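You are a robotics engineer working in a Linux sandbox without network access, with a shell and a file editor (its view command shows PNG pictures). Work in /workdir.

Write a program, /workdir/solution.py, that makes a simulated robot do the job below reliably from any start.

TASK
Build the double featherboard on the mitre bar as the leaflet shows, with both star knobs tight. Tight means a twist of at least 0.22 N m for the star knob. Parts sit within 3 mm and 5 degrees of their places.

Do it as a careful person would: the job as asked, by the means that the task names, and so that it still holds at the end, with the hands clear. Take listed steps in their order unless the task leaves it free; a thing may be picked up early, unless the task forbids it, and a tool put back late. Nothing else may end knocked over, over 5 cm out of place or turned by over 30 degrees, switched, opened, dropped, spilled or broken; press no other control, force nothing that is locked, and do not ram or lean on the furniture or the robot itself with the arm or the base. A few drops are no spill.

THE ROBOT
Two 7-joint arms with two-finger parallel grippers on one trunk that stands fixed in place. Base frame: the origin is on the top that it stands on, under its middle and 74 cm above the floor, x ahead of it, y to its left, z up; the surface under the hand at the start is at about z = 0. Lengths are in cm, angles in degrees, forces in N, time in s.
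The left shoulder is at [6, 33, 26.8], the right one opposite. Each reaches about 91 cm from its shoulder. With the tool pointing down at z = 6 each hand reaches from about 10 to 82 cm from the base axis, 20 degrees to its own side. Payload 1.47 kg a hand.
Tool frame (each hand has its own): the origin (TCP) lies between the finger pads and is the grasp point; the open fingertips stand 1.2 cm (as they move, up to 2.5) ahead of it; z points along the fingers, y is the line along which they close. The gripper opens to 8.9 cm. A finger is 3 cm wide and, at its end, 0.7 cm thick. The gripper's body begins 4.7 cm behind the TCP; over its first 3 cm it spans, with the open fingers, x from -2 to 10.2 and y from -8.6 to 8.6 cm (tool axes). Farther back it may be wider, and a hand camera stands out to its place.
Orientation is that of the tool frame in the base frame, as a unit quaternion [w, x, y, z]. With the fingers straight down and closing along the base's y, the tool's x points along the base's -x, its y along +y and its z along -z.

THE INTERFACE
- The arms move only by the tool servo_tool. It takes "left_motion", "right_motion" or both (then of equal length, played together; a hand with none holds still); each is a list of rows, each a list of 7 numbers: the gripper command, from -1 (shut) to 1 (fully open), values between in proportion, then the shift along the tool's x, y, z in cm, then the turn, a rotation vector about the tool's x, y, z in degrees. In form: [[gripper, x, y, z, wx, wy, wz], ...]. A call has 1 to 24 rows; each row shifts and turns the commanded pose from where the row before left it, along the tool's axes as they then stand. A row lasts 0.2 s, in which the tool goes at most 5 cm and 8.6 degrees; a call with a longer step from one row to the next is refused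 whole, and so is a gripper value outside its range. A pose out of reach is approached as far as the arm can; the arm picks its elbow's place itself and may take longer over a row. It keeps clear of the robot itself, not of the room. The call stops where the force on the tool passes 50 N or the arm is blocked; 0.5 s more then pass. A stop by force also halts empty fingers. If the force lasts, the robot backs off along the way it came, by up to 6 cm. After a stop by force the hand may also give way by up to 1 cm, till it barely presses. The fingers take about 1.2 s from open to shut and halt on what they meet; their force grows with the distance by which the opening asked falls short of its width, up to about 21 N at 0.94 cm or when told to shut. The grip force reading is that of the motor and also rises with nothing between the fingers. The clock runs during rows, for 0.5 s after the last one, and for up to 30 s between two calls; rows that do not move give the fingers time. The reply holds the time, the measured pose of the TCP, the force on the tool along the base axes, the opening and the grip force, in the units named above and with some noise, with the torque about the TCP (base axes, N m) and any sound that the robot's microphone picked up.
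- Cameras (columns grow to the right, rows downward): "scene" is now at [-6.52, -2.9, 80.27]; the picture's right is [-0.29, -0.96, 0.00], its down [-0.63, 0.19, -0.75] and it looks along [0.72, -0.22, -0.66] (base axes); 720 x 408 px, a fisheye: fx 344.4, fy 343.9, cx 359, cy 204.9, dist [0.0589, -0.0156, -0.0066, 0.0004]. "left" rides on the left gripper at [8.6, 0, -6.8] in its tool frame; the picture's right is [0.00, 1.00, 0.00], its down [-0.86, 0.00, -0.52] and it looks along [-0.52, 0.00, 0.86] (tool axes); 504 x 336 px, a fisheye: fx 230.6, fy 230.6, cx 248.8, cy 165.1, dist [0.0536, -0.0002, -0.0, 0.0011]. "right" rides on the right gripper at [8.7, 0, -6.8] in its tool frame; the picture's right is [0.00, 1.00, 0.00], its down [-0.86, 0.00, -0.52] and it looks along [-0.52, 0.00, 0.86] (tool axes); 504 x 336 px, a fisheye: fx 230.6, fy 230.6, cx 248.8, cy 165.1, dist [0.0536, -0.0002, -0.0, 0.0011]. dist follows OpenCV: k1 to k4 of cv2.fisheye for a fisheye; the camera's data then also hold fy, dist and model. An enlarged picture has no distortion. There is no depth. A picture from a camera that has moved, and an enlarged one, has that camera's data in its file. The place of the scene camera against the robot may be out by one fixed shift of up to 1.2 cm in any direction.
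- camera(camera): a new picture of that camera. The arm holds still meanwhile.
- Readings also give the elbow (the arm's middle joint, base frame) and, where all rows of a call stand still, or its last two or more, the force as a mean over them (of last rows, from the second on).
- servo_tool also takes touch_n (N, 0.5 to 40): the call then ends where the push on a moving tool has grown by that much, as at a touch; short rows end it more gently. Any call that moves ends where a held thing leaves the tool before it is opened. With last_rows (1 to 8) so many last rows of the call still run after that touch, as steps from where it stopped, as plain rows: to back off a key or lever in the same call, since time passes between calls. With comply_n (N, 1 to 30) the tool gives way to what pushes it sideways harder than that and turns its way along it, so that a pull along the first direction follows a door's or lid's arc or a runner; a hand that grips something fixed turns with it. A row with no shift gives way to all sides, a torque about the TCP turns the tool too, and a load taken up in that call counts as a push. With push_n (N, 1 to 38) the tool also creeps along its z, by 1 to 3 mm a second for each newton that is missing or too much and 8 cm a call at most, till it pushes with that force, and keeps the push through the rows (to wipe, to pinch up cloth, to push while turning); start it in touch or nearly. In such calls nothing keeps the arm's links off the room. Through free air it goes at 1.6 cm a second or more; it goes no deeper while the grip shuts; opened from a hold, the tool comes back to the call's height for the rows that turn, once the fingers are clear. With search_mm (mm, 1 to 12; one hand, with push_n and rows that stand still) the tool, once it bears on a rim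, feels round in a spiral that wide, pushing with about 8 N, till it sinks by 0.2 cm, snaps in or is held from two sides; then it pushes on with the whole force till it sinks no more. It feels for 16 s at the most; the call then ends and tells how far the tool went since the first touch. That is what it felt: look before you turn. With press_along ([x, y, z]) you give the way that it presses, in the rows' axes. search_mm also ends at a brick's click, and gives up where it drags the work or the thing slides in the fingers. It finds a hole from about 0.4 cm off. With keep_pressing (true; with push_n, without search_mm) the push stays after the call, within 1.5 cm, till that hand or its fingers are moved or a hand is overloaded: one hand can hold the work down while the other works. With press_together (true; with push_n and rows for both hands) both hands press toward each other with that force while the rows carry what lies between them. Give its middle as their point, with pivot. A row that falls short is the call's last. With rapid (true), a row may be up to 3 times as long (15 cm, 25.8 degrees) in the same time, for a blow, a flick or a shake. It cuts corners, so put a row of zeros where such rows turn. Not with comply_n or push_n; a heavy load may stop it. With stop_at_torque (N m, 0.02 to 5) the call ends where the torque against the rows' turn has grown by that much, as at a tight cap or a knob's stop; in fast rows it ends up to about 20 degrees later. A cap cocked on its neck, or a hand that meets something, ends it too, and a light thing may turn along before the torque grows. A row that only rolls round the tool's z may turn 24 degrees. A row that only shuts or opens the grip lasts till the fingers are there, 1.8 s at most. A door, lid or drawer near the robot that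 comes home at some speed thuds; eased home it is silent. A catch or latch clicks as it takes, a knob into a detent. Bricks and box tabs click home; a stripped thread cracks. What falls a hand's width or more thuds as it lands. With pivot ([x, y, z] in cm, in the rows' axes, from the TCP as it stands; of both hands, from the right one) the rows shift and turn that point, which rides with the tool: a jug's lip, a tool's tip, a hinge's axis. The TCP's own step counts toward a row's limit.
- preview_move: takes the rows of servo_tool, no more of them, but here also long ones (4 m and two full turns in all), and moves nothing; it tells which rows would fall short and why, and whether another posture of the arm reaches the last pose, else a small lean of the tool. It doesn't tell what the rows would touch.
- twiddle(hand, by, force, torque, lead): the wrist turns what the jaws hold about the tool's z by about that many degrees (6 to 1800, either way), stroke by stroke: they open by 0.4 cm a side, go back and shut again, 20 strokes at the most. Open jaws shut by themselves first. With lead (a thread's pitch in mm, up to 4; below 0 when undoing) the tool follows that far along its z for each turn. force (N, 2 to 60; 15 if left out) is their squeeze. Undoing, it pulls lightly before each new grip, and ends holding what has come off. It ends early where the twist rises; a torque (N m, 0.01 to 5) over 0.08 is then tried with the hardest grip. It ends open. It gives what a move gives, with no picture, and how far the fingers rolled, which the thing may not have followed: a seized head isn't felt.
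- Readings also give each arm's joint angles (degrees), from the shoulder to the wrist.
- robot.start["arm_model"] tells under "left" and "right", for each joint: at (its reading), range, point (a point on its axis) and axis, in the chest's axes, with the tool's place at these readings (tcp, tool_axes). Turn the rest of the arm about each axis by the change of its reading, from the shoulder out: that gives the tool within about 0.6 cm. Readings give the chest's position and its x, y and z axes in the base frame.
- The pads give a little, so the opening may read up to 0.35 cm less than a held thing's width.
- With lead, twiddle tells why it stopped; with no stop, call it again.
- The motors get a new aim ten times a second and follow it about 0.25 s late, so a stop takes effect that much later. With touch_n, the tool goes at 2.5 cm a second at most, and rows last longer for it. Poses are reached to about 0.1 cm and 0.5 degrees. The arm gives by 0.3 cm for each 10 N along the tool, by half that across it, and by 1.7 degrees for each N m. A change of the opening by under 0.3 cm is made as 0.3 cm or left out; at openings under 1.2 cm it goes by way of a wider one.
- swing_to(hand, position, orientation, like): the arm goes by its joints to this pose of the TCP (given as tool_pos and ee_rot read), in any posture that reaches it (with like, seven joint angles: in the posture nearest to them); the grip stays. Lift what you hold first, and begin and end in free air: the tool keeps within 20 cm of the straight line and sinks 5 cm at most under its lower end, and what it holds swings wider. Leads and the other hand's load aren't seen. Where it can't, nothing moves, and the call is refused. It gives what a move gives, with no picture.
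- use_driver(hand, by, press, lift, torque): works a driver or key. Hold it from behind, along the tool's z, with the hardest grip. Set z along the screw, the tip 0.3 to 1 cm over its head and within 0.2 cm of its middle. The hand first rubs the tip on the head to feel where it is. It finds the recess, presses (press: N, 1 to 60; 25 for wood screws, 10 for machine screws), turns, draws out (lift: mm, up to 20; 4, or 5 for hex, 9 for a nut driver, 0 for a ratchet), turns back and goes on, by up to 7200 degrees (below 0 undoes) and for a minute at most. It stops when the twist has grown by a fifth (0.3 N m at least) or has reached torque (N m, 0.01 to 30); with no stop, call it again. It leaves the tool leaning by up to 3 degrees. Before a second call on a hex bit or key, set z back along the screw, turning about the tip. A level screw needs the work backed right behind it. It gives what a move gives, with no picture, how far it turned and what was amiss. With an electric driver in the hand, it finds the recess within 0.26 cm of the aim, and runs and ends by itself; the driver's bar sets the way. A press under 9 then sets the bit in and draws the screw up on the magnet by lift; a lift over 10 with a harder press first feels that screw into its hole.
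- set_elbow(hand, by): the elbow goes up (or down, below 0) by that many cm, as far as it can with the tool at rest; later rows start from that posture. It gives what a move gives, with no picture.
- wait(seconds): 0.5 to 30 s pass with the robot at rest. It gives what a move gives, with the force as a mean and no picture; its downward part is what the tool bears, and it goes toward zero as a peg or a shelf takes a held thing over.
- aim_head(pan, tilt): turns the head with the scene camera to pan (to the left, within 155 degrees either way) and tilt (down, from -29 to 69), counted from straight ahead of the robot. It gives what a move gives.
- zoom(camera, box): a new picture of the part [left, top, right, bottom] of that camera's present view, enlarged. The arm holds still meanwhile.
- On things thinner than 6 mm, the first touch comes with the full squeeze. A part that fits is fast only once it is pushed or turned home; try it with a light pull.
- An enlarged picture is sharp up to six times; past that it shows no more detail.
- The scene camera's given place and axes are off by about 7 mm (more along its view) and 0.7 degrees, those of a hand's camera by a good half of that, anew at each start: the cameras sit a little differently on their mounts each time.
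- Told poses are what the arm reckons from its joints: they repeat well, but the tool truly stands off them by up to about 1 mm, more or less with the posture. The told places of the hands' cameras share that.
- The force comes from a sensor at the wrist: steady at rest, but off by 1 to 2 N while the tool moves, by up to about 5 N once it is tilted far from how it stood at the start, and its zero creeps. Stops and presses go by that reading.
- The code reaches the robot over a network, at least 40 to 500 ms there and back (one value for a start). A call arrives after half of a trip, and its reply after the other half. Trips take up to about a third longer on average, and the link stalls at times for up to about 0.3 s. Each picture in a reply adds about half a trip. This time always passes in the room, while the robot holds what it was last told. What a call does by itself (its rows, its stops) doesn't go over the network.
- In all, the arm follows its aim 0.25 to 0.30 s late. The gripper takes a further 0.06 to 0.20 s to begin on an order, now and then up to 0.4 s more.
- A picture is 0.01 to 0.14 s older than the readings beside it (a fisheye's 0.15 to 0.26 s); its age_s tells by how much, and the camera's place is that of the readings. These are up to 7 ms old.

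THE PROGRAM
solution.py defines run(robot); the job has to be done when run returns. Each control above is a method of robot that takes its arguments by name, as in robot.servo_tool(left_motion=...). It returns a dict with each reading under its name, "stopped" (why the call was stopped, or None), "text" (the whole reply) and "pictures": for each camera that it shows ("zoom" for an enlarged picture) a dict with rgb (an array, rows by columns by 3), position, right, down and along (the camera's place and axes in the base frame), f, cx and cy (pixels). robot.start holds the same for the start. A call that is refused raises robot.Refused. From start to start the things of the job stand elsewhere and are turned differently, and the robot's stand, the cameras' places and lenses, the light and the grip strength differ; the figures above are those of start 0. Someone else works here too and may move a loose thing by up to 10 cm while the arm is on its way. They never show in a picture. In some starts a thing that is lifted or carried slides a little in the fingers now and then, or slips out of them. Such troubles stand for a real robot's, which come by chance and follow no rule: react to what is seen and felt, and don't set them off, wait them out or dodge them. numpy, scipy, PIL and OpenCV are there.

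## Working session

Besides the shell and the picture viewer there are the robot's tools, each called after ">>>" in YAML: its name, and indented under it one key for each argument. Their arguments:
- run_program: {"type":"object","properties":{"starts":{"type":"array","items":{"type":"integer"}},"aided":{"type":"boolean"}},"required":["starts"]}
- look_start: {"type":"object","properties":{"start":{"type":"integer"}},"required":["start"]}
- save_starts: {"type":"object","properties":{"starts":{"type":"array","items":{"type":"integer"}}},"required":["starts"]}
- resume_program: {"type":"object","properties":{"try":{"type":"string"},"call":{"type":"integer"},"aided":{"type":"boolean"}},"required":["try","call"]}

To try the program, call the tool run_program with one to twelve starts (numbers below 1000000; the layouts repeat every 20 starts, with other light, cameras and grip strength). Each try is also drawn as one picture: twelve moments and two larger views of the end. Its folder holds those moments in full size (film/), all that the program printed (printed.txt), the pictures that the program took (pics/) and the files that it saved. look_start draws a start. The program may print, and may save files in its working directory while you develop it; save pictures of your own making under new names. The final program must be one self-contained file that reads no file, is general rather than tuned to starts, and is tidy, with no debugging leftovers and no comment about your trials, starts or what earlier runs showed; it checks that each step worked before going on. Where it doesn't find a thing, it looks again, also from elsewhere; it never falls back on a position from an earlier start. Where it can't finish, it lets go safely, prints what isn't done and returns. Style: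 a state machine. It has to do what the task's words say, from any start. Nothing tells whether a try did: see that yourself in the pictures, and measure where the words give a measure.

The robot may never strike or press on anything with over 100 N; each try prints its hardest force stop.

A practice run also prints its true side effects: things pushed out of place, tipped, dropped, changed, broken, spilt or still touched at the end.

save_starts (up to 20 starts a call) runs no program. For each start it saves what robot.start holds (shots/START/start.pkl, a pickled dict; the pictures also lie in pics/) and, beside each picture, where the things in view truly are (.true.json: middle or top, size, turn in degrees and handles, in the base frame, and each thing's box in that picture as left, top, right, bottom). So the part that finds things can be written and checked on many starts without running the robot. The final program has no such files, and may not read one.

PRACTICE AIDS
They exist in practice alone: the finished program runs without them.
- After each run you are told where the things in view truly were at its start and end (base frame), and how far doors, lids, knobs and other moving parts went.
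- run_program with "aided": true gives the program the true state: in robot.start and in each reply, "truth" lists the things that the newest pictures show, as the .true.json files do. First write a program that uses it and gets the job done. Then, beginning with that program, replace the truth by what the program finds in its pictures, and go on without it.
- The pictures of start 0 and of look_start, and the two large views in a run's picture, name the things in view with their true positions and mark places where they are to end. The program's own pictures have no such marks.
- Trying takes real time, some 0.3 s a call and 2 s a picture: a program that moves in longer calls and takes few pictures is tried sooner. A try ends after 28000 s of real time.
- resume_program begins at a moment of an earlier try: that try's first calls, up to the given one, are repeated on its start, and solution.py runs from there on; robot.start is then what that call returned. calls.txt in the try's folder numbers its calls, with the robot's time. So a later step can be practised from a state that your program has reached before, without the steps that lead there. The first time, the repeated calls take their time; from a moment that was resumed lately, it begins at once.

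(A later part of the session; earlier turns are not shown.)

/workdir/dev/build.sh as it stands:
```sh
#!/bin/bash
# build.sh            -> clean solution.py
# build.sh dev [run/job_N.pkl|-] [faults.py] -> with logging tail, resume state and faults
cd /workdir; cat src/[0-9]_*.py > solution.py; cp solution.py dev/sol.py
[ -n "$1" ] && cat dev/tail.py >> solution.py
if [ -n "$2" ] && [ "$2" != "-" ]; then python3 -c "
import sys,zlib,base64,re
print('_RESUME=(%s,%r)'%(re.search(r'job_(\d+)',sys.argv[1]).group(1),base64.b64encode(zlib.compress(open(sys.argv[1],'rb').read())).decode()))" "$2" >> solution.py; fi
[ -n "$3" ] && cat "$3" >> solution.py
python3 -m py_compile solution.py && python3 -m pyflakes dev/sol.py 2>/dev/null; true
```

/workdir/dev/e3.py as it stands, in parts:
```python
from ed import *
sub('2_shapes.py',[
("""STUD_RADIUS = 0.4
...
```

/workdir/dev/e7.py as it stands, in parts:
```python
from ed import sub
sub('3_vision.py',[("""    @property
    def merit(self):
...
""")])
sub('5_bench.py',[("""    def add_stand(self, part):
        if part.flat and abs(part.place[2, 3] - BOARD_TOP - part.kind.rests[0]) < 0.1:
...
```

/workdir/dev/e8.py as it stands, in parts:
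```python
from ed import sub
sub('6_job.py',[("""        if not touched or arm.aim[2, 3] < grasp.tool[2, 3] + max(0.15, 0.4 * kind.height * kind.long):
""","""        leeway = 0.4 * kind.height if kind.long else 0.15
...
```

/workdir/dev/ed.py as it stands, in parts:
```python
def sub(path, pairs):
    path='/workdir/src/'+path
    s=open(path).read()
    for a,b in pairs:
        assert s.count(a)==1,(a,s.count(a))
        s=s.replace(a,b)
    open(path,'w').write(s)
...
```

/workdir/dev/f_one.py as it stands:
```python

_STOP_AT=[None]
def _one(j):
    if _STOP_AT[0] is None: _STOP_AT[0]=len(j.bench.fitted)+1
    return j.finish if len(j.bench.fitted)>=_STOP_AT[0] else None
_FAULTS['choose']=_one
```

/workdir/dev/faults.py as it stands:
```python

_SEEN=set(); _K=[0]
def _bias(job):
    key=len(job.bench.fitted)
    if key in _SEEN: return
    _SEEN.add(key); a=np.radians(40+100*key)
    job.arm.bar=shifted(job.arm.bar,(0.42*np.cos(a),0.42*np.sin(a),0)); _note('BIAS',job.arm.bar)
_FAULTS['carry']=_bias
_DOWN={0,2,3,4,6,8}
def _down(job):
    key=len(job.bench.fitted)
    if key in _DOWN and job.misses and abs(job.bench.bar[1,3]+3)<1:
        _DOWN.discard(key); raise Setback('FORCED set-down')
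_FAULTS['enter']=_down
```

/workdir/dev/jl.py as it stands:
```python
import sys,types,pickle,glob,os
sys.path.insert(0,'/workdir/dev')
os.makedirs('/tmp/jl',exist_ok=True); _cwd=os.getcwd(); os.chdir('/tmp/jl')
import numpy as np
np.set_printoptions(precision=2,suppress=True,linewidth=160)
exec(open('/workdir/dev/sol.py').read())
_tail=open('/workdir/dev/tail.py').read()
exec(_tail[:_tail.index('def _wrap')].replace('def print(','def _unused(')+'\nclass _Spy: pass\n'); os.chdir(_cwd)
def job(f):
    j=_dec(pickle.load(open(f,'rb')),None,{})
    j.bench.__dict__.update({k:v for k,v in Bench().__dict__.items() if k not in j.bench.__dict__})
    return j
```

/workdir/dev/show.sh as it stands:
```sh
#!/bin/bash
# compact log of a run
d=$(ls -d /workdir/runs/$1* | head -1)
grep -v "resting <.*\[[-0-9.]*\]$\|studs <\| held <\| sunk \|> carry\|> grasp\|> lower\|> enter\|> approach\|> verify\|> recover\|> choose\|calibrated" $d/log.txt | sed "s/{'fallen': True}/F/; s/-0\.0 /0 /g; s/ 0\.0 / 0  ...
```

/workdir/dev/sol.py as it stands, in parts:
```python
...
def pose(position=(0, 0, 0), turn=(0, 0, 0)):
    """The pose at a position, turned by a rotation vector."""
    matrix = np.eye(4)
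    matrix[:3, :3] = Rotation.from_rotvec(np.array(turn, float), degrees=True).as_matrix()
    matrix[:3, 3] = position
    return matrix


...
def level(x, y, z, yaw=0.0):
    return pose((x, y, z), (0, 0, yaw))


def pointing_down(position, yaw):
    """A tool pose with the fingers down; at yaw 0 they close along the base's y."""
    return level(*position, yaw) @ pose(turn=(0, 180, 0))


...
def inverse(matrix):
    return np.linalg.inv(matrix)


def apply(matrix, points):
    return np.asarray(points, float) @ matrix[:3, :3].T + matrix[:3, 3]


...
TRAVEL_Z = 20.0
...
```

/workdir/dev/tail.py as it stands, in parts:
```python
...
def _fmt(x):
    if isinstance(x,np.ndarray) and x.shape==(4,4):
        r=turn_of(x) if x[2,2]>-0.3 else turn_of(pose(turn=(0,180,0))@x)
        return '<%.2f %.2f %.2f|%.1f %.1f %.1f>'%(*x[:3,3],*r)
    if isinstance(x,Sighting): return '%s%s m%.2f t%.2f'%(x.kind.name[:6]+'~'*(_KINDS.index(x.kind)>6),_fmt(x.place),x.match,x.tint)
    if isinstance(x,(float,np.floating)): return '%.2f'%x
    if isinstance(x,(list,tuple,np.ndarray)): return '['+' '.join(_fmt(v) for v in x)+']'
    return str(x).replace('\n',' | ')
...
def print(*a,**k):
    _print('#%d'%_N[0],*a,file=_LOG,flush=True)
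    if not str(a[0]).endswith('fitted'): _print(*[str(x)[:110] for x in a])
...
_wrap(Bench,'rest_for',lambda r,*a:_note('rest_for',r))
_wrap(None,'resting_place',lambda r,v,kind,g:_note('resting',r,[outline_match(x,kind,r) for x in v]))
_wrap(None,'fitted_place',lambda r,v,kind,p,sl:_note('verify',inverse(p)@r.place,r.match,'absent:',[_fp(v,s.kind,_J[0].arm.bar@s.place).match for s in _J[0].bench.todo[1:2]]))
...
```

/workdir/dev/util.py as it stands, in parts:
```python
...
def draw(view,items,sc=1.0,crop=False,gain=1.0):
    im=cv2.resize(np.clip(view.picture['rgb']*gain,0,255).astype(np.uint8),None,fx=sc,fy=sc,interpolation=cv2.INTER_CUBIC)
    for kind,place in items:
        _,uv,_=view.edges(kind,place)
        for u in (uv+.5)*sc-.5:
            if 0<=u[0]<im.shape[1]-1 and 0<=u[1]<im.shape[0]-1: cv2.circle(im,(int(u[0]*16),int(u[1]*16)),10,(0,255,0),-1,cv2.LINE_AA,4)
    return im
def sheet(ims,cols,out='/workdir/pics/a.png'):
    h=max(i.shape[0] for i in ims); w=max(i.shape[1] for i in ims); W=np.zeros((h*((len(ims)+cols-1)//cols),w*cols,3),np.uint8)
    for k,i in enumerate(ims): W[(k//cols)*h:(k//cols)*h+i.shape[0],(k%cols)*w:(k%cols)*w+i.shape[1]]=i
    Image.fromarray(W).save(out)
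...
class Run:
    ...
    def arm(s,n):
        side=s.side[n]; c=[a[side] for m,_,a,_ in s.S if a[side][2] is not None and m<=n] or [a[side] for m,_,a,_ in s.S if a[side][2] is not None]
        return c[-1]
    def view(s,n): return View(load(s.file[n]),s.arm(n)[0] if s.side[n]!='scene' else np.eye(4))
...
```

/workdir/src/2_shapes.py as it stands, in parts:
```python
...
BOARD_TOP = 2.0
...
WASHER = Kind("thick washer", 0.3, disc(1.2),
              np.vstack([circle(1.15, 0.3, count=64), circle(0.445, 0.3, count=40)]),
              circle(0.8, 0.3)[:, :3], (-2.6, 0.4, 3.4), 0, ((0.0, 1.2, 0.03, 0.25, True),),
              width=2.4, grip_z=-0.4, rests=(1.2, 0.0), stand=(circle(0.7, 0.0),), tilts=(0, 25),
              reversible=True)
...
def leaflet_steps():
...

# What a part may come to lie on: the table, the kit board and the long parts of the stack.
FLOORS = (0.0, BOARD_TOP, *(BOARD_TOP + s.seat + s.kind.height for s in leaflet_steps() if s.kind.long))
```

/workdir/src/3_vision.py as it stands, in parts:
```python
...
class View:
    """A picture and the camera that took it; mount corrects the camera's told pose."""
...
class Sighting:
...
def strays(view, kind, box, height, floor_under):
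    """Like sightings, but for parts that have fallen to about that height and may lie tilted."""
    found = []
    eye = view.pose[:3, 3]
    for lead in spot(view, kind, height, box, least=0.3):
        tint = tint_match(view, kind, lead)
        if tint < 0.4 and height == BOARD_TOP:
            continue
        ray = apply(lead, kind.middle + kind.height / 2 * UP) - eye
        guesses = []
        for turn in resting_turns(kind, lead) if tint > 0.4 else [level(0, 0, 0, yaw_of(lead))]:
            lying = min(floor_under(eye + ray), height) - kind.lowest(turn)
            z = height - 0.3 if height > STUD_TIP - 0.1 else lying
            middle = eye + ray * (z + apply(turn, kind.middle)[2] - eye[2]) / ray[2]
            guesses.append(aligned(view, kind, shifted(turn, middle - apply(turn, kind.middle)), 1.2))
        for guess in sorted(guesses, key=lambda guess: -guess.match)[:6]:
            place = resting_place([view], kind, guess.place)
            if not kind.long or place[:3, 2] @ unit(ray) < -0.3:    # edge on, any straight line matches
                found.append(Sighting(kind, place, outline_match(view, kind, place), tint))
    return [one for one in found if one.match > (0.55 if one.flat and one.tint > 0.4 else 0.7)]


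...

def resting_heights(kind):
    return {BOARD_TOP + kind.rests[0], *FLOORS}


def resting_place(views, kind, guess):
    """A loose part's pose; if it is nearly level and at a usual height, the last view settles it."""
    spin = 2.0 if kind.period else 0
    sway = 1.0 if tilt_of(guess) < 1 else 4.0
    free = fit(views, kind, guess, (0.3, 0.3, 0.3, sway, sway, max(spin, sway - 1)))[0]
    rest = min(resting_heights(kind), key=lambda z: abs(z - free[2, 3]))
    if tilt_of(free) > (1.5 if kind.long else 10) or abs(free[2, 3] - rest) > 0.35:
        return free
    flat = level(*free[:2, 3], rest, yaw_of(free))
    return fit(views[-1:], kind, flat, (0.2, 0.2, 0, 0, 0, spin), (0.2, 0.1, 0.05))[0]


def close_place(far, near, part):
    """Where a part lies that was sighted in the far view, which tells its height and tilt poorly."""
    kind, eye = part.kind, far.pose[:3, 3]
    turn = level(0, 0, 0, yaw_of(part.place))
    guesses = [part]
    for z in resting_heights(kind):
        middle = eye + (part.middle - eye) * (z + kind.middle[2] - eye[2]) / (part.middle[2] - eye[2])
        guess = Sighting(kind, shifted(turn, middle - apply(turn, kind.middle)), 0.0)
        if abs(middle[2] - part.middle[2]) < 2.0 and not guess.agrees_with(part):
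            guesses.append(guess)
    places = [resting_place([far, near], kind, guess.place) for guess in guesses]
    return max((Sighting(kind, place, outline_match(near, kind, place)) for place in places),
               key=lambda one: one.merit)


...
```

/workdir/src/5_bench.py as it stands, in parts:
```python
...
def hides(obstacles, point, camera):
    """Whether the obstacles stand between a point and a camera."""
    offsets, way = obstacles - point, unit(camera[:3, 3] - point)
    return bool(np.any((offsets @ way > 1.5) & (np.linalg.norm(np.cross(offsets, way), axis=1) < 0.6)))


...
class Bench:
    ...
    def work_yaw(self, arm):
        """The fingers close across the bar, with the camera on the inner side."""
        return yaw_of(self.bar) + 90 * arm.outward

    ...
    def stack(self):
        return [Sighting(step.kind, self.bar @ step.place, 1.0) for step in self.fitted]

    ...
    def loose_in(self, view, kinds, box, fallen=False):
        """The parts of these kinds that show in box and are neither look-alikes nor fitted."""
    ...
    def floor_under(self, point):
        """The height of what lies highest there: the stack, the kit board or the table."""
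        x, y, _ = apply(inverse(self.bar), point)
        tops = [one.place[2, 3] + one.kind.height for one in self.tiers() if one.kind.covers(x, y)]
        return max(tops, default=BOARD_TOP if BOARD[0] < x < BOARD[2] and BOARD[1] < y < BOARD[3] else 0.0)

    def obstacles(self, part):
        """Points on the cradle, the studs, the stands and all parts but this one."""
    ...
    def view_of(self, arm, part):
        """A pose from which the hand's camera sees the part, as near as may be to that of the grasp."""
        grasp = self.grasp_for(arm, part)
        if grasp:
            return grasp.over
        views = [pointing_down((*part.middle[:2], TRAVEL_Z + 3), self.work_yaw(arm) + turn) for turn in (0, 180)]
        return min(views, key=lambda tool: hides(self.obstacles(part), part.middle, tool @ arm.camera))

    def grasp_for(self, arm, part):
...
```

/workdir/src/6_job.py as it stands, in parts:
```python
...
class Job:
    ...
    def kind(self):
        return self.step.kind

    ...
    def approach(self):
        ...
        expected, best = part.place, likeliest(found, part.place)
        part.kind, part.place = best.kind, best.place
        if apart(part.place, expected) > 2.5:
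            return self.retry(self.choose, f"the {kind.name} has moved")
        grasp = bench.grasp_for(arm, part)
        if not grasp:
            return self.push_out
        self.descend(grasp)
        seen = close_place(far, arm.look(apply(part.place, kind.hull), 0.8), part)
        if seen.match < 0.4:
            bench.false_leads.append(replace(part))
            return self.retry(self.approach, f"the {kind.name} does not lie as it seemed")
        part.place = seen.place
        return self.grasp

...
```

```bash
cd /workdir; dev/show.sh 054 200 | cut -c1-200; grep -v truth runs/054*/trace.txt | grep -i "stopped" | sed 's/T \[[^]]*\]//' | cut -c1-150
```

```text
  #345 loose  [thick <27.89 6.45 3.18|0 0 0.0> m0.65 t2.14]
  #345 loose F [thick <27.87 6.28 2.63|-0.6 0 0.0> m0.74 t2.18]
#345 > push_out 
#345 the fingers had no room at the thick washer
#345 > survey 
  #350 loose  [star k<29.60 -22.89 1.97|0 0 0.3> m0.83 t1.49 star k<29.59 -30.35 1.97|0 0 0.0> m0.81 t1.52]
  #350 loose  []
  #350 loose F []
  #350 loose F []
#350 > search 
  #353 loose F []
  #356 loose F []
  #359 loose F []
  #362 loose F []
  #366 loose F []
  #369 loose F []
  #372 loose F []
#372 no loose thick washer is in sight
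#372 > survey 
  #377 loose  [star k<29.59 -22.89 1.97|0 0 0.3> m0.83 t1.48 star k<29.60 -30.35 1.97|0 0 0.0> m0.81 t1.52]
  #377 loose  []
  #377 loose F []
  #377 loose F []
#377 > search 
  #380 loose F [thick <27.88 6.40 3.15|0 0 0.0> m0.66 t2.20]
  #383 loose  [thick <27.84 6.44 3.18|0 0 0.0> m0.70 t1.96]
  #383 loose F [thick <27.84 6.44 3.18|0 0 0.0> m0.70 t1.96]
  #384 loose  []
  #384 loose F []
  #389 resting <27.83 6.40 3.20|0 0 -0.0> [0.37 0.34]
  #389 resting <27.92 6.04 2.00|0 0 0.0> [0.39 0.30]
  #389 resting <27.85 6.86 4.53|0 0 0.0> [0.21 0.11]
#389 the thick washer does not lie as it seemed
  #393 loose  []
  #393 loose F [thick <27.85 6.23 2.59|-0.5 0 0.0> m0.70 t1.86]
  #394 loose  []
  #394 loose F []
#394 > push_out 
#394 the left hand cannot get at the thick washer
#394 > survey 
  #399 loose  [star k<29.59 -22.88 1.98|0 0 -0.0> m0.85 t1.50 star k<29.60 -30.35 1.97|0 0 -0.0> m0.81 t1.52]
  #399 loose  []
  #399 loose F []
  #399 loose F []
#399 > search 
  #402 loose F [thick <27.72 6.27 2.61|0.1 -0.4 0.0> m0.66 t2.22]
  #405 loose  []
  #405 loose F []
  #406 loose  []
  #406 loose F []
#406 the thick washer is no longer where it was
#406 > survey 
  #411 loose  [star k<29.60 -22.89 1.97|0 0 0.3> m0.83 t1.50 star k<29.60 -30.35 1.97|0 0 -0.1> m0.81 t1.51]
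  #411 loose  []
  #411 loose F []
  #411 loose F []
#411 > search 
  #414 loose F []
  #417 loose F []
  #420 loose F []
  #423 loose F []
  #427 loose F []
  #430 loose F []
  #433 loose F []
#433 no loose thick washer is in sight
#433 > survey 
  #438 loose  [star k<29.60 -22.89 1.97|0 0 0.3> m0.83 t1.49 star k<29.60 -30.35 1.97|0 0 0.1> m0.81 t1.52]
  #438 loose  []
  #438 loose F []
  #438 loose F []
#438 > search 
  #441 loose F []
  #444 loose F [thick <27.89 6.39 3.21|0 0 0.0> m0.61 t2.24]
  #447 loose  [thick <27.85 6.47 3.17|0 0 0.0> m0.70 t1.98]
  #447 loose F [thick <27.85 6.47 3.17|0 0 0.0> m0.70 t1.98]
  #452 resting <27.81 6.56 3.20|0 0 0.0> [0.57 0.64]
  #452 resting <27.86 6.13 2.00|0 0 -0.0> [0.55 0.19]
  #452 resting <27.81 6.77 4.16|0.1 -0.4 0.0> [0.47 -0.01]
#464 > miss 
#465 > sight_stud 
  #479 verify <0.02 0.06 0.03|0 0 0.0> 0.65 absent: [0.00]
#479 thick washer fitted
#480 > finish 
#482 the featherboard is built
#482 max left elbow y 32.6
464 servo_tool left 807.4 [28.48, 1.51, 12.67] F [0.9, 0.0, 0.1]  w 2.24 e 30.31 j4 141.1 j7 -37.6 g 25.8 stopped in row 8 (left hand): the force on t
471 servo_tool left 817.8 [28.55, 1.4, 11.63] F [0.7, -0.5, 0.9]  w 2.24 e 29.88 j4 141.5 j7 -36.8 g 25.9 stopped in row 16 (left hand): the force on 
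472 servo_tool left 819.3 [28.56, 1.4, 11.63] F [0.4, -0.6, 0.8]  w 2.24 e 29.88 j4 141.5 j7 -36.9 g 25.6 stopped in row 4 (left hand): the force on t
```

View /workdir/runs/054_start7506/film.png

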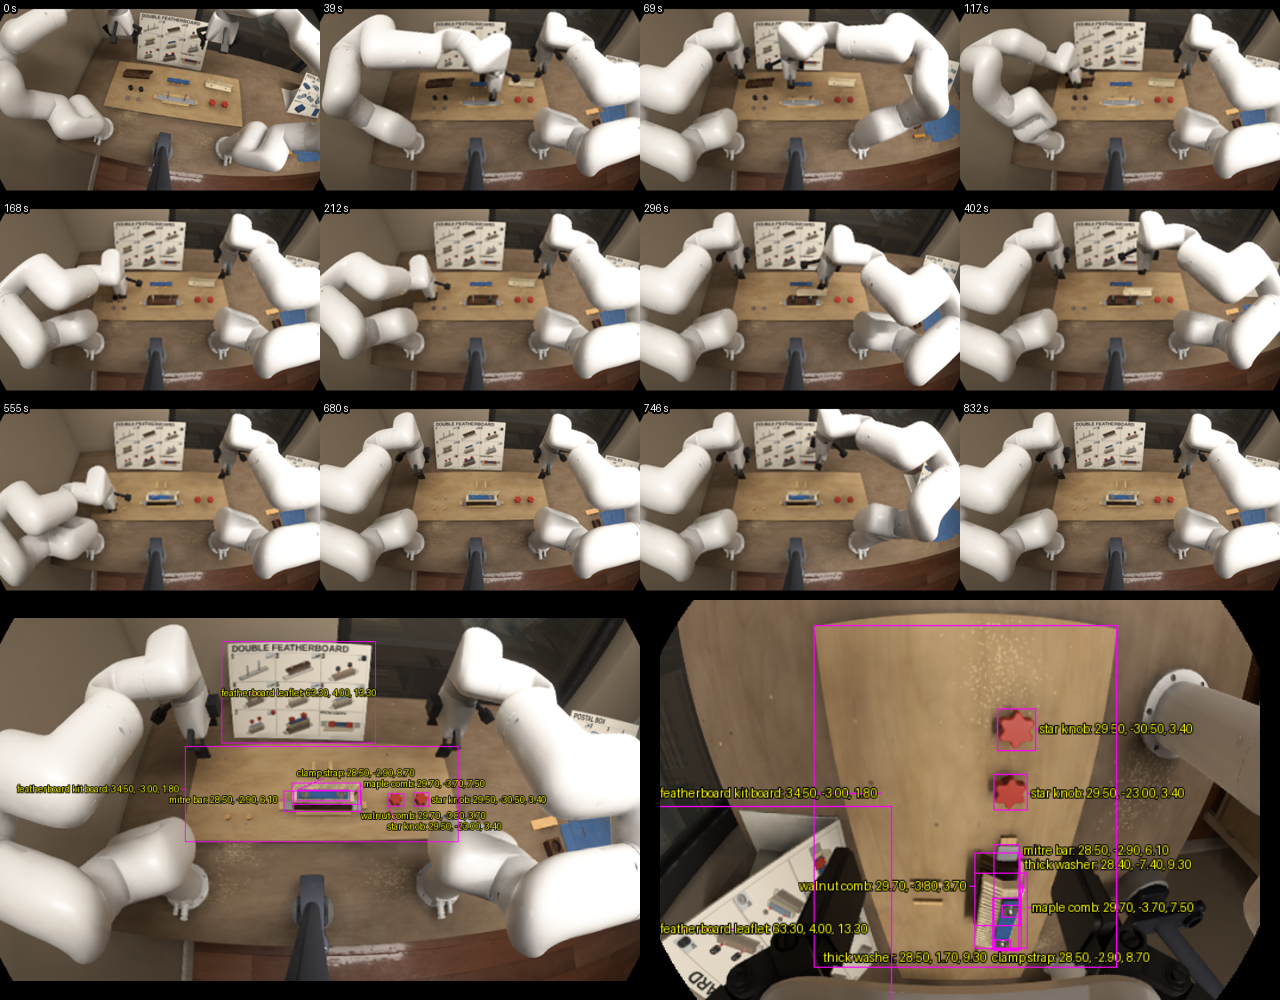

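```bash
cd /workdir/dev; python3 - <<'E'
from ed import *
sub('2_shapes.py',[('''

# What a part may come to lie on: the table, the kit board and the long parts of the stack.
FLOORS = (0.0, BOARD_TOP, *(BOARD_TOP + s.seat + s.kind.height for s in leaflet_steps() if s.kind.long))
''','')])
sub('3_vision.py',[
('''def resting_heights(kind):
    return {BOARD_TOP + kind.rests[0], *FLOORS}
''','''def resting_heights(kind, place, floor_under):
    """The heights at which a part may lie level about there: on what is below, or as it was laid out."""
    middle = apply(place, kind.middle)
    floors = {floor_under(middle + (x, y, 0)) for x, y in product((-1.5, 0, 1.5), repeat=2)}
    return floors | {BOARD_TOP + kind.rests[0]} if floor_under(middle) == BOARD_TOP else floors
'''),
("def resting_place(views, kind, guess):","def resting_place(views, kind, guess, floor_under):"),
("rest = min(resting_heights(kind), key","rest = min(resting_heights(kind, free, floor_under), key"),
("def close_place(far, near, part):","def close_place(far, near, part, floor_under):"),
("for z in resting_heights(kind):","for z in resting_heights(kind, part.place, floor_under):"),
("resting_place([far, near], kind, guess.place)","resting_place([far, near], kind, guess.place, floor_under)"),
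("resting_place([view], kind, guess.place)","resting_place([view], kind, guess.place, floor_under)"),
])
sub('6_job.py',[("0.8), part)\n        if seen.match < 0.4:","0.8), part, bench.floor_under)\n        if seen.match < 0.4:")])
sub('5_bench.py',[('''        views = [pointing_down((*part.middle[:2], TRAVEL_Z + 3), self.work_yaw(arm) + turn) for turn in (0, 180)]
        return min(views, key=lambda tool: hides(self.obstacles(part), part.middle, tool @ arm.camera))
''','''        over = pointing_down((*part.middle[:2], TRAVEL_Z + 3), self.work_yaw(arm))
        return over @ level(0, 0, 0, 180 * hides(self.obstacles(part), part.middle, over @ arm.camera))
''')])
E
sed -i "s/lambda r,v,kind,g:_note('resting'/lambda r,v,kind,g,f:_note('resting'/" tail.py; cd ..; tail -c 200 src/2_shapes.py | cat -A | tail -5;  awk 'length>110{print FILENAME": "$0}' src/*.py; dev/build.sh; cd dev; cat > t_end2.py <<'E'
exec(open('/workdir/dev/jl.py').read())
import util,time
r=util.Run('054'); j=job('/workdir/runs/051_start7506/job_340.pkl'); b=j.bench; w=(27.8,6.4)
box=(w[0]-6,w[1]-6,w[0]+6,w[1]+6); ims=[]
def V(n):
    v=r.view(n); return View(v.picture,inverse(v.told)@v.pose)
for n in (345,353,356,380,383,384,393,402,405,414,417,441,444,447):
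    v=V(n); f=b.loose_in(v,[WASHER],box,fallen=True); print(n,v.pose[:3,3],[_fmt(o) for o in f])
for far,near in ((383,389),(447,452)):
    s=close_place(V(far),V(near),Sighting(WASHER,level(27.84,6.44,3.18),.7),b.floor_under); print(_fmt(s))
    ims+=[util.draw(V(far),[(WASHER,s.place)]),util.draw(V(near),[(WASHER,s.place)])]
ims+=[V(353).picture['rgb'],V(405).picture['rgb']]
util.sheet([cv2.resize(i,(420,420)) for i in ims],3)
E
python3 t_end2.py
```

```text
        steps += [Step(kind, seat, y) for y in places]$
        seat += kind.height$
    return steps$
$
$
345 [27.91  14.536 30.518] ['thick <27.72 6.23 2.93|0.0 0.0 -0.0> m0.71 t1.51']
353 [32.931 -1.08  30.476] ['thick <26.88 2.49 4.46|-0.0 -0.0 0.0> m0.64 t2.14']
356 [40.713 16.171 30.516] ['thick <27.75 6.56 3.19|0.0 0.0 0.0> m0.58 t2.16']
380 [36.24   7.087 30.568] ['thick <27.61 6.38 3.15|0.0 0.0 0.0> m0.66 t2.20']
383 [25.774 14.873 27.487] ['thick <27.72 6.33 3.17|0.0 0.0 0.0> m0.69 t1.95']
384 [25.774 14.873 27.487] []
393 [25.753 14.913 27.548] ['thick <27.76 6.34 3.18|0.0 0.0 0.0> m0.68 t1.90']
402 [33.345 12.266 30.527] ['thick <27.60 6.30 3.18|0.0 0.0 0.0> m0.67 t2.19']
405 [27.901 14.986 30.538] ['thick <27.72 6.32 3.14|0.0 0.0 0.0> m0.70 t2.17']
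414 [30.735 13.872 30.508] ['thick <27.67 6.24 3.18|0.0 0.0 0.0> m0.59 t2.31']
417 [38.525 31.202 30.498] []
441 [29.987 30.015 30.498] ['thick <28.58 4.28 8.88|20.1 20.8 -88.3> m0.72 t2.29']
444 [34.937 12.936 30.498] ['thick <27.83 6.31 3.21|0.0 0.0 0.0> m0.61 t2.23']
447 [25.771 14.904 27.508] ['thick <27.78 6.35 3.17|0.0 0.0 0.0> m0.70 t1.95']
thick <27.79 6.22 2.93|0.0 0.0 0.0> m0.71 t0.00
thick <27.76 6.24 2.93|0.0 0.0 0.0> m0.68 t0.00
```

View /workdir/pics/a.png

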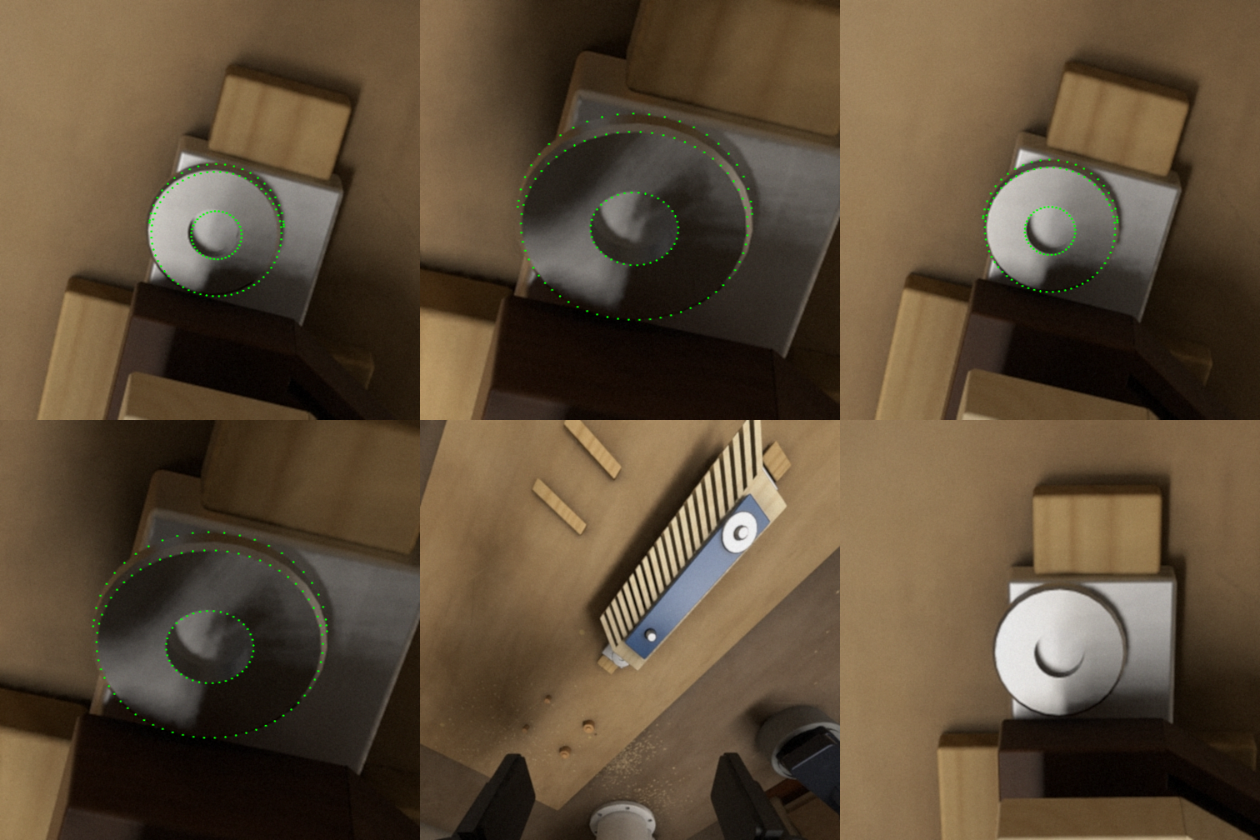

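```bash
cd /workdir; dev/build.sh dev runs/051_start7501/job_440.pkl dev/f_one.py
```

```text
(no output)
```

>>> resume_program:
  try: "runs/051_start7501"
  call: 440
  aided: true

```text
start 7501: the program ran to its end; ended at 858 s after 62 calls; force stops 0; side effects: none; picture: runs/055_start7501/film.png
truly, at the start (base frame, cm): walnut comb middle [41.7, 21.3, 2.8], turned -86.0 degrees; maple comb middle [41.7, -27.8, 2.8], turned -93.0 degrees; clamp strap middle [40.5, -3.0, 3.2], turned -90.0 degrees; spacer middle [31.5, 17.0, 3.1], turned -90.0 degrees; thick washer middle [25.0, 17.0, 3.3], turned -90.0 degrees; spacer middle [31.5, 23.0, 3.1], turned -90.0 degrees; thick washer middle [25.0, 23.0, 3.3], turned -90.0 degrees; star knob middle [29.5, -23.0, 3.4], turned -90.0 degrees; star knob middle [29.5, -30.5, 3.4], turned -90.0 degrees; mitre bar middle [28.5, -3.0, 6.1], turned -90.0 degrees; featherboard kit board middle [34.5, -3.0, 1.8], turned -90.0 degrees; featherboard leaflet middle [64.1, 7.0, 13.3], turned -91.0 degrees
truly, at the end (base frame, cm): walnut comb middle [29.7, -4.0, 3.7], turned -91.0 degrees; maple comb middle [29.8, -3.9, 7.5], turned -89.0 degrees; clamp strap middle [28.5, -3.1, 8.7], turned -89.0 degrees; spacer middle [28.5, -7.6, 5.6], turned -91.0 degrees; thick washer middle [28.6, -7.6, 9.3], turned 171.0 degrees; spacer middle [28.5, 1.3, 5.6], turned -92.0 degrees; thick washer middle [28.6, 1.5, 9.3], turned 98.0 degrees; star knob middle [29.5, -23.0, 3.4], turned -90.0 degrees; star knob middle [29.5, -30.5, 3.4], turned -90.0 degrees; mitre bar middle [28.5, -3.1, 6.1], turned -90.0 degrees; featherboard kit board middle [34.5, -3.0, 1.8], turned -90.0 degrees; featherboard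 leaflet middle [64.1, 7.0, 13.3], turned -91.0 degrees
the fingers did not get hold of the thick washer
the fingers did not get hold of the thick washer
the featherboard is built
max left elbow y 30.7
```

```bash
cd /workdir; dev/build.sh dev runs/051_start7508/job_213.pkl dev/f_one.py
```

```text
(no output)
```

>>> resume_program:
  try: "runs/051_start7508"
  call: 213
  aided: true

```text
start 7508: the program ran to its end; ended at 463 s after 78 calls; force stops 0; side effects: none; picture: runs/056_start7508/film.png
truly, at the start (base frame, cm): walnut comb middle [41.7, 16.3, 2.8], turned -86.0 degrees; maple comb middle [41.7, -32.8, 2.8], turned -93.0 degrees; clamp strap middle [40.5, -8.0, 3.2], turned -90.0 degrees; spacer middle [31.5, 12.0, 3.1], turned -90.0 degrees; thick washer middle [25.0, 12.0, 3.3], turned -90.0 degrees; spacer middle [31.5, 18.0, 3.1], turned -90.0 degrees; thick washer middle [25.0, 18.0, 3.3], turned -90.0 degrees; star knob middle [29.5, -28.0, 3.4], turned -90.0 degrees; star knob middle [29.5, -35.5, 3.4], turned -90.0 degrees; featherboard kit board middle [34.5, -8.0, 1.8], turned -90.0 degrees; mitre bar middle [28.5, -8.0, 6.1], turned -90.0 degrees; featherboard leaflet middle [63.1, -6.7, 13.3], turned -86.0 degrees
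truly, at the end (base frame, cm): walnut comb middle [29.7, -8.8, 3.7], turned -90.0 degrees; maple comb middle [29.6, -8.7, 7.5], turned -90.0 degrees; clamp strap middle [28.5, -8.0, 8.7], turned -90.0 degrees; spacer middle [28.5, -12.4, 5.6], turned -90.0 degrees; thick washer middle [25.0, 12.0, 3.3], turned -90.0 degrees; spacer middle [28.4, -3.4, 5.6], turned -90.0 degrees; thick washer middle [25.0, 18.0, 3.3], turned -90.0 degrees; star knob middle [29.5, -28.0, 3.4], turned -90.0 degrees; star knob middle [29.5, -35.5, 3.4], turned -90.0 degrees; mitre bar middle [28.5, -8.0, 6.1], turned -90.0 degrees; featherboard kit board middle [34.5, -8.0, 1.8], turned -90.0 degrees; featherboard leaflet middle [63.1, -6.7, 13.3], turned -86.0 degrees
the fingers had no room at the clamp strap
the clamp strap is no longer where it was
the fingers had no room at the clamp strap
the featherboard is built
max left elbow y 29.4
```

```bash
cd /workdir; dev/build.sh dev runs/051_start7514/job_173.pkl dev/f_one.py
```

```text
(no output)
```

>>> resume_program:
  try: "runs/051_start7514"
  call: 173
  aided: true

```text
start 7514: the program ran to its end; ended at 475 s after 109 calls; force stops 0; side effects: none; picture: runs/057_start7514/film.png
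truly, at the start (base frame, cm): walnut comb middle [41.7, 11.3, 2.8], turned -86.0 degrees; maple comb middle [41.7, -37.8, 2.8], turned -93.0 degrees; clamp strap middle [40.5, -13.0, 3.2], turned -90.0 degrees; spacer middle [31.5, 7.0, 3.1], turned -90.0 degrees; thick washer middle [25.0, 7.0, 3.3], turned -90.0 degrees; spacer middle [31.5, 13.0, 3.1], turned -90.0 degrees; thick washer middle [25.0, 13.0, 3.3], turned -90.0 degrees; star knob middle [29.5, -33.0, 3.4], turned -90.0 degrees; star knob middle [29.5, -40.5, 3.4], turned -90.0 degrees; mitre bar middle [28.5, -13.0, 6.1], turned -90.0 degrees; featherboard kit board middle [34.5, -13.0, 1.8], turned -90.0 degrees; featherboard leaflet middle [63.4, -14.9, 13.3], turned -92.0 degrees
truly, at the end (base frame, cm): walnut comb middle [29.6, -13.7, 3.7], turned -90.0 degrees; maple comb middle [41.7, -37.8, 2.8], turned -93.0 degrees; clamp strap middle [40.5, -13.0, 3.2], turned -90.0 degrees; spacer middle [28.5, -17.4, 5.6], turned -90.0 degrees; thick washer middle [25.0, 7.0, 3.3], turned -90.0 degrees; spacer middle [28.5, -8.4, 5.6], turned -38.0 degrees; thick washer middle [25.0, 13.0, 3.3], turned -90.0 degrees; star knob middle [29.5, -33.0, 3.4], turned -90.0 degrees; star knob middle [29.5, -40.5, 3.4], turned -90.0 degrees; mitre bar middle [28.5, -12.9, 6.1], turned -90.0 degrees; featherboard kit board middle [34.5, -13.0, 1.8], turned -90.0 degrees; featherboard leaflet middle [63.4, -14.9, 13.3], turned -92.0 degrees
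the spacer is no longer where it was
the spacer has to be stood up
the spacer does not lie as it seemed
the spacer has moved
the featherboard is built
max left elbow y 35.99
```

```bash
cd /workdir; dev/show.sh 057 200 | sed -n '/stood up/,$p'; grep -v truth runs/057*/trace.txt | awk '$1>=212 && $1<=262' | sed 's/F \[[^]]*\] T \[[^]]*\]//' | cut -c1-130; dev/show.sh 055 200;  grep -v truth runs/055*/trace.txt | grep stopped | sed 's/T \[[^]]*\]//' | cut -c1-150
```

```text
#213 the spacer has to be stood up
#213 > set_down 
  #213 rest_for <43.67 11.14 4.66|63.8 36.8 -106.2>
  #233 grasp_for <44.31 8.84 4.87|-15.3 -15.9 -86.7> 4.20
  #238 loose  [spacer<44.35 9.98 2.01|0 0 0.0> m0.93 t0.97]
  #238 loose F [spacer<44.35 9.99 2.00|0 0 -0.0> m0.93 t1.19]
  #244 resting <44.34 10.03 2.00|0 0 -0.0> [0.93 0.18]
#244 the spacer does not lie as it seemed
  #248 loose  []
  #248 loose F []
  #249 loose  []
  #249 loose F [spacer<42.63 3.07 2.00|0 0 0.0> m0.97 t0.62]
#249 the spacer has moved
  #252 loose  [spacer<42.68 3.09 2.03|0 0 0.0> m0.97 t0.89]
  #252 loose F [spacer<42.68 3.10 2.00|0 0 -0.0> m0.97 t0.94]
  #257 resting <42.65 3.05 2.00|0 0 -0.0> [0.97 0.94]
  #279 verify <0.01 0.08 -0.02|0 0 -0.0> 0.63 absent: [0.02]
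#279 spacer fitted
#280 > finish 
#282 the featherboard is built
#282 max left elbow y 35.99
212 servo_tool left 362.9 [41.4, 18.24, 4.83]  w 4.21 e 30.49 j4 158.0 j7 120.3 g 0.1  
213 servo_tool left 364.4 [41.4, 18.24, 4.83]  w 2.41 e 30.49 j4 158.0 j7 120.2 g 25.1  
214 servo_tool left 367.7 [41.39, 18.25, 6.83]  w 2.41 e 29.79 j4 158.7 j7 124.3 g 25.4  
215 servo_tool left 369.6 [41.42, 18.28, 20.02]  w 2.41 e 26.61 j4 152.4 j7 134.7 g 24.9  
216 swing_to left 375.6 [43.72, 11.11, 20.03]  w 2.41 e 26.3 j4 157.4 j7 -127.6 g 25.0  
217 servo_tool left 376.6 [43.62, 11.09, 17.42]  w 2.41 e 27.2 j4 157.5 j7 -134.6 g 24.8  
218 servo_tool left 377.5 [43.65, 11.2, 14.85]  w 2.41 e 28.48 j4 157.0 j7 -142.3 g 25.2  
219 servo_tool left 378.4 [43.58, 11.15, 12.26]  w 2.41 e 30.19 j4 156.1 j7 -150.5 g 25.3  
220 servo_tool left 379.3 [43.63, 11.17, 9.68]  w 2.41 e 32.29 j4 154.5 j7 -159.3 g 25.0  
221 set_elbow left 380.4 [43.63, 11.17, 9.71]  w 2.41 e 32.31 j4 154.6 j7 -159.1 g 25.4  ['left hand out of reach, approached as f
222 servo_tool left 381.3 [43.65, 11.19, 7.15]  w 2.41 e 34.3 j4 152.7 j7 -167.5 g 25.0  
223 set_elbow left 382.3 [43.64, 11.19, 7.17]  w 2.41 e 34.29 j4 152.8 j7 -167.4 g 24.8  ['left hand out of reach, approached as f
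224 servo_tool left 386.2 [43.66, 11.2, 4.44]  w 2.41 e 35.99 j4 150.7 j7 -175.1 g 24.5 stopped in row 16 (left hand): the force o
225 servo_tool left 387.6 [43.65, 11.19, 4.43]  w 3.65 e 35.99 j4 150.7 j7 -175.1 g 0.1  
226 servo_tool left 388.9 [42.81, 12.62, 5.33]  w 3.65 e 35.39 j4 153.9 j7 -171.8 g 0.1  
227 set_elbow left 389.9 [42.8, 12.59, 5.32]  w 3.65 e 35.39 j4 153.9 j7 -171.8 g 0.1  ['left hand out of reach, approached as far
228 servo_tool left 391.0 [42.82, 12.64, 7.68]  w 3.65 e 33.51 j4 155.7 j7 -164.4 g 0.1  
229 set_elbow left 392.1 [42.83, 12.64, 7.67]  w 3.65 e 33.59 j4 155.6 j7 -164.5 g 0.1  ['left hand out of reach, approached as fa
230 servo_tool left 393.2 [42.86, 12.55, 10.15]  w 3.65 e 31.51 j4 157.2 j7 -156.5 g 0.1  
231 servo_tool left 394.3 [42.76, 12.59, 12.49]  w 3.65 e 29.57 j4 158.7 j7 -148.7 g 0.0  
232 servo_tool left 395.5 [42.74, 12.6, 14.87]  w 3.65 e 28.2 j4 159.6 j7 -141.4 g 0.1  
233 servo_tool left 396.4 [42.8, 12.6, 16.03]  w 3.65 e 27.19 j4 159.8 j7 -137.7 g 0.1  
234 servo_tool left 397.5 [42.76, 12.62, 18.01]  w 3.65 e 26.41 j4 160.1 j7 -132.0 g 0.0  
235 servo_tool left 398.4 [42.78, 12.61, 20.02]  w 3.65 e 25.9 j4 160.0 j7 -126.8 g 0.1  
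236 swing_to left 401.8 [44.26, 7.64, 19.99]  w 3.65 e 26.49 j4 110.3 j7 -45.4 g 0.1  
237 servo_tool left 403.5 [44.27, 7.64, 19.98]  w 8.87 e 26.41 j4 110.3 j7 -45.4 g 0.1  
238 zoom {'camera': 'left', 'box': [210, 50, 287, 123]}
239 swing_to left 407.2 [44.39, 9.98, 19.97]  w 8.87 e 30.01 j4 124.3 j7 -60.7 g 0.1  
240 servo_tool left 408.7 [44.4, 9.99, 19.98]  w 4.23 e 30.01 j4 124.3 j7 -60.7 g 0.1  
241 servo_tool left 409.9 [44.32, 9.98, 14.96]  w 4.23 e 30.5 j4 128.8 j7 -57.2 g 0.1  
242 servo_tool left 413.4 [44.34, 9.96, 8.25]  w 4.23 e 31.21 j4 132.2 j7 -49.9 g 0.0  
243 servo_tool left 414.5 [44.35, 9.97, 8.27]  w 4.23 e 31.21 j4 132.2 j7 -49.9 g 0.0  
244 zoom {'camera': 'left', 'box': [213, 147, 283, 220]}
245 servo_tool left 417.1 [44.27, 9.99, 20.07]  w 4.23 e 30.0 j4 124.6 j7 -60.7 g 0.2  
246 swing_to left 418.1 [44.39, 9.99, 19.95]  w 4.23 e 30.1 j4 124.4 j7 -60.6 g 0.0  
247 servo_tool left 419.8 [44.39, 9.98, 19.95]  w 8.87 e 30.01 j4 124.4 j7 -60.6 g 0.0  
248 zoom {'camera': 'left', 'box': [213, 83, 285, 155]}
249 zoom {'camera': 'left', 'box': [122, 0, 375, 226]}
250 swing_to left 425.1 [42.6, 3.09, 19.97]  w 8.87 e 26.71 j4 119.1 j7 -56.0 g 0.1  
251 servo_tool left 426.2 [42.6, 3.08, 19.98]  w 8.87 e 26.71 j4 119.1 j7 -56.1 g 0.1  
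252 zoom {'camera': 'left', 'box': [212, 84, 284, 156]}
253 servo_tool left 429.4 [42.6, 3.08, 19.97]  w 4.21 e 26.71 j4 119.1 j7 -56.1 g 0.1  
254 servo_tool left 430.6 [42.74, 3.17, 14.92]  w 4.21 e 23.11 j4 122.8 j7 -62.6 g 0.0  
255 servo_tool left 434.1 [42.71, 3.1, 8.29]  w 4.21 e 18.6 j4 125.6 j7 -70.6 g 0.0  
256 servo_tool left 435.2 [42.7, 3.1, 8.28]  w 4.21 e 18.6 j4 125.6 j7 -70.6 g 0.0  
257 zoom {'camera': 'left', 'box': [213, 147, 283, 220]}
258 servo_tool left 437.0 [42.64, 2.98, 8.29]  w 4.21 e 18.6 j4 125.7 j7 -70.4 g 0.1  
259 servo_tool left 439.6 [42.65, 3.06, 4.79]  w 4.21 e 16.39 j4 126.0 j7 -74.8 g 0.1  
260 servo_tool left 441.1 [42.65, 3.06, 4.79]  w 2.55 e 16.39 j4 126.0 j7 -74.8 g 24.7  
261 zoom {'camera': 'left', 'box': [204, 179, 291, 269]}
262 servo_tool left 442.8 [42.62, 3.09, 6.3]  w 2.55 e 17.41 j4 126.0 j7 -72.9 g 21.9  
  #445 loose  [thick <27.70 6.70 3.15|0 0 0.0> m0.74 t2.31]
  #445 loose F [thick <27.70 6.70 3.15|0 0 0.0> m0.74 t2.31]
  #451 resting <27.66 6.65 2.93|0 0 -0.0> [0.74 0.62]
#457 the fingers did not get hold of the thick washer
  #461 loose  [thick <28.46 6.80 3.16|0 0 0.0> m0.81 t2.45]
  #461 loose F [thick <28.46 6.80 3.16|0 0 0.0> m0.81 t2.45]
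  #466 resting <28.43 6.72 2.93|0 0 0.0> [0.81 0.59]
#472 the fingers did not get hold of the thick washer
  #475 loose  [thick <28.59 6.72 3.16|0 0 0.0> m0.82 t2.47]
  #475 loose F [thick <28.59 6.72 3.16|0 0 0.0> m0.82 t2.47]
  #480 resting <28.53 6.64 2.93|0 0 0.0> [0.83 0.58]
  #499 verify <0.03 0.07 -0.02|0 0 -0.0> 0.67 absent: [0.00]
#499 thick washer fitted
#500 > finish 
#502 the featherboard is built
#502 max left elbow y 30.7
491 servo_tool left 843.7 [28.53, 0.57, 11.63] F [1.2, 0.0, 1.3]  w 2.35 e 29.6 j4 141.7 j7 -37.5 g 28.2 stopped in row 16 (left hand): the force on t
492 servo_tool left 844.9 [28.54, 0.56, 11.63] F [1.2, 0.0, 1.3]  w 2.35 e 29.6 j4 141.7 j7 -37.5 g 28.3 stopped in row 3 (left hand): the force on th
```

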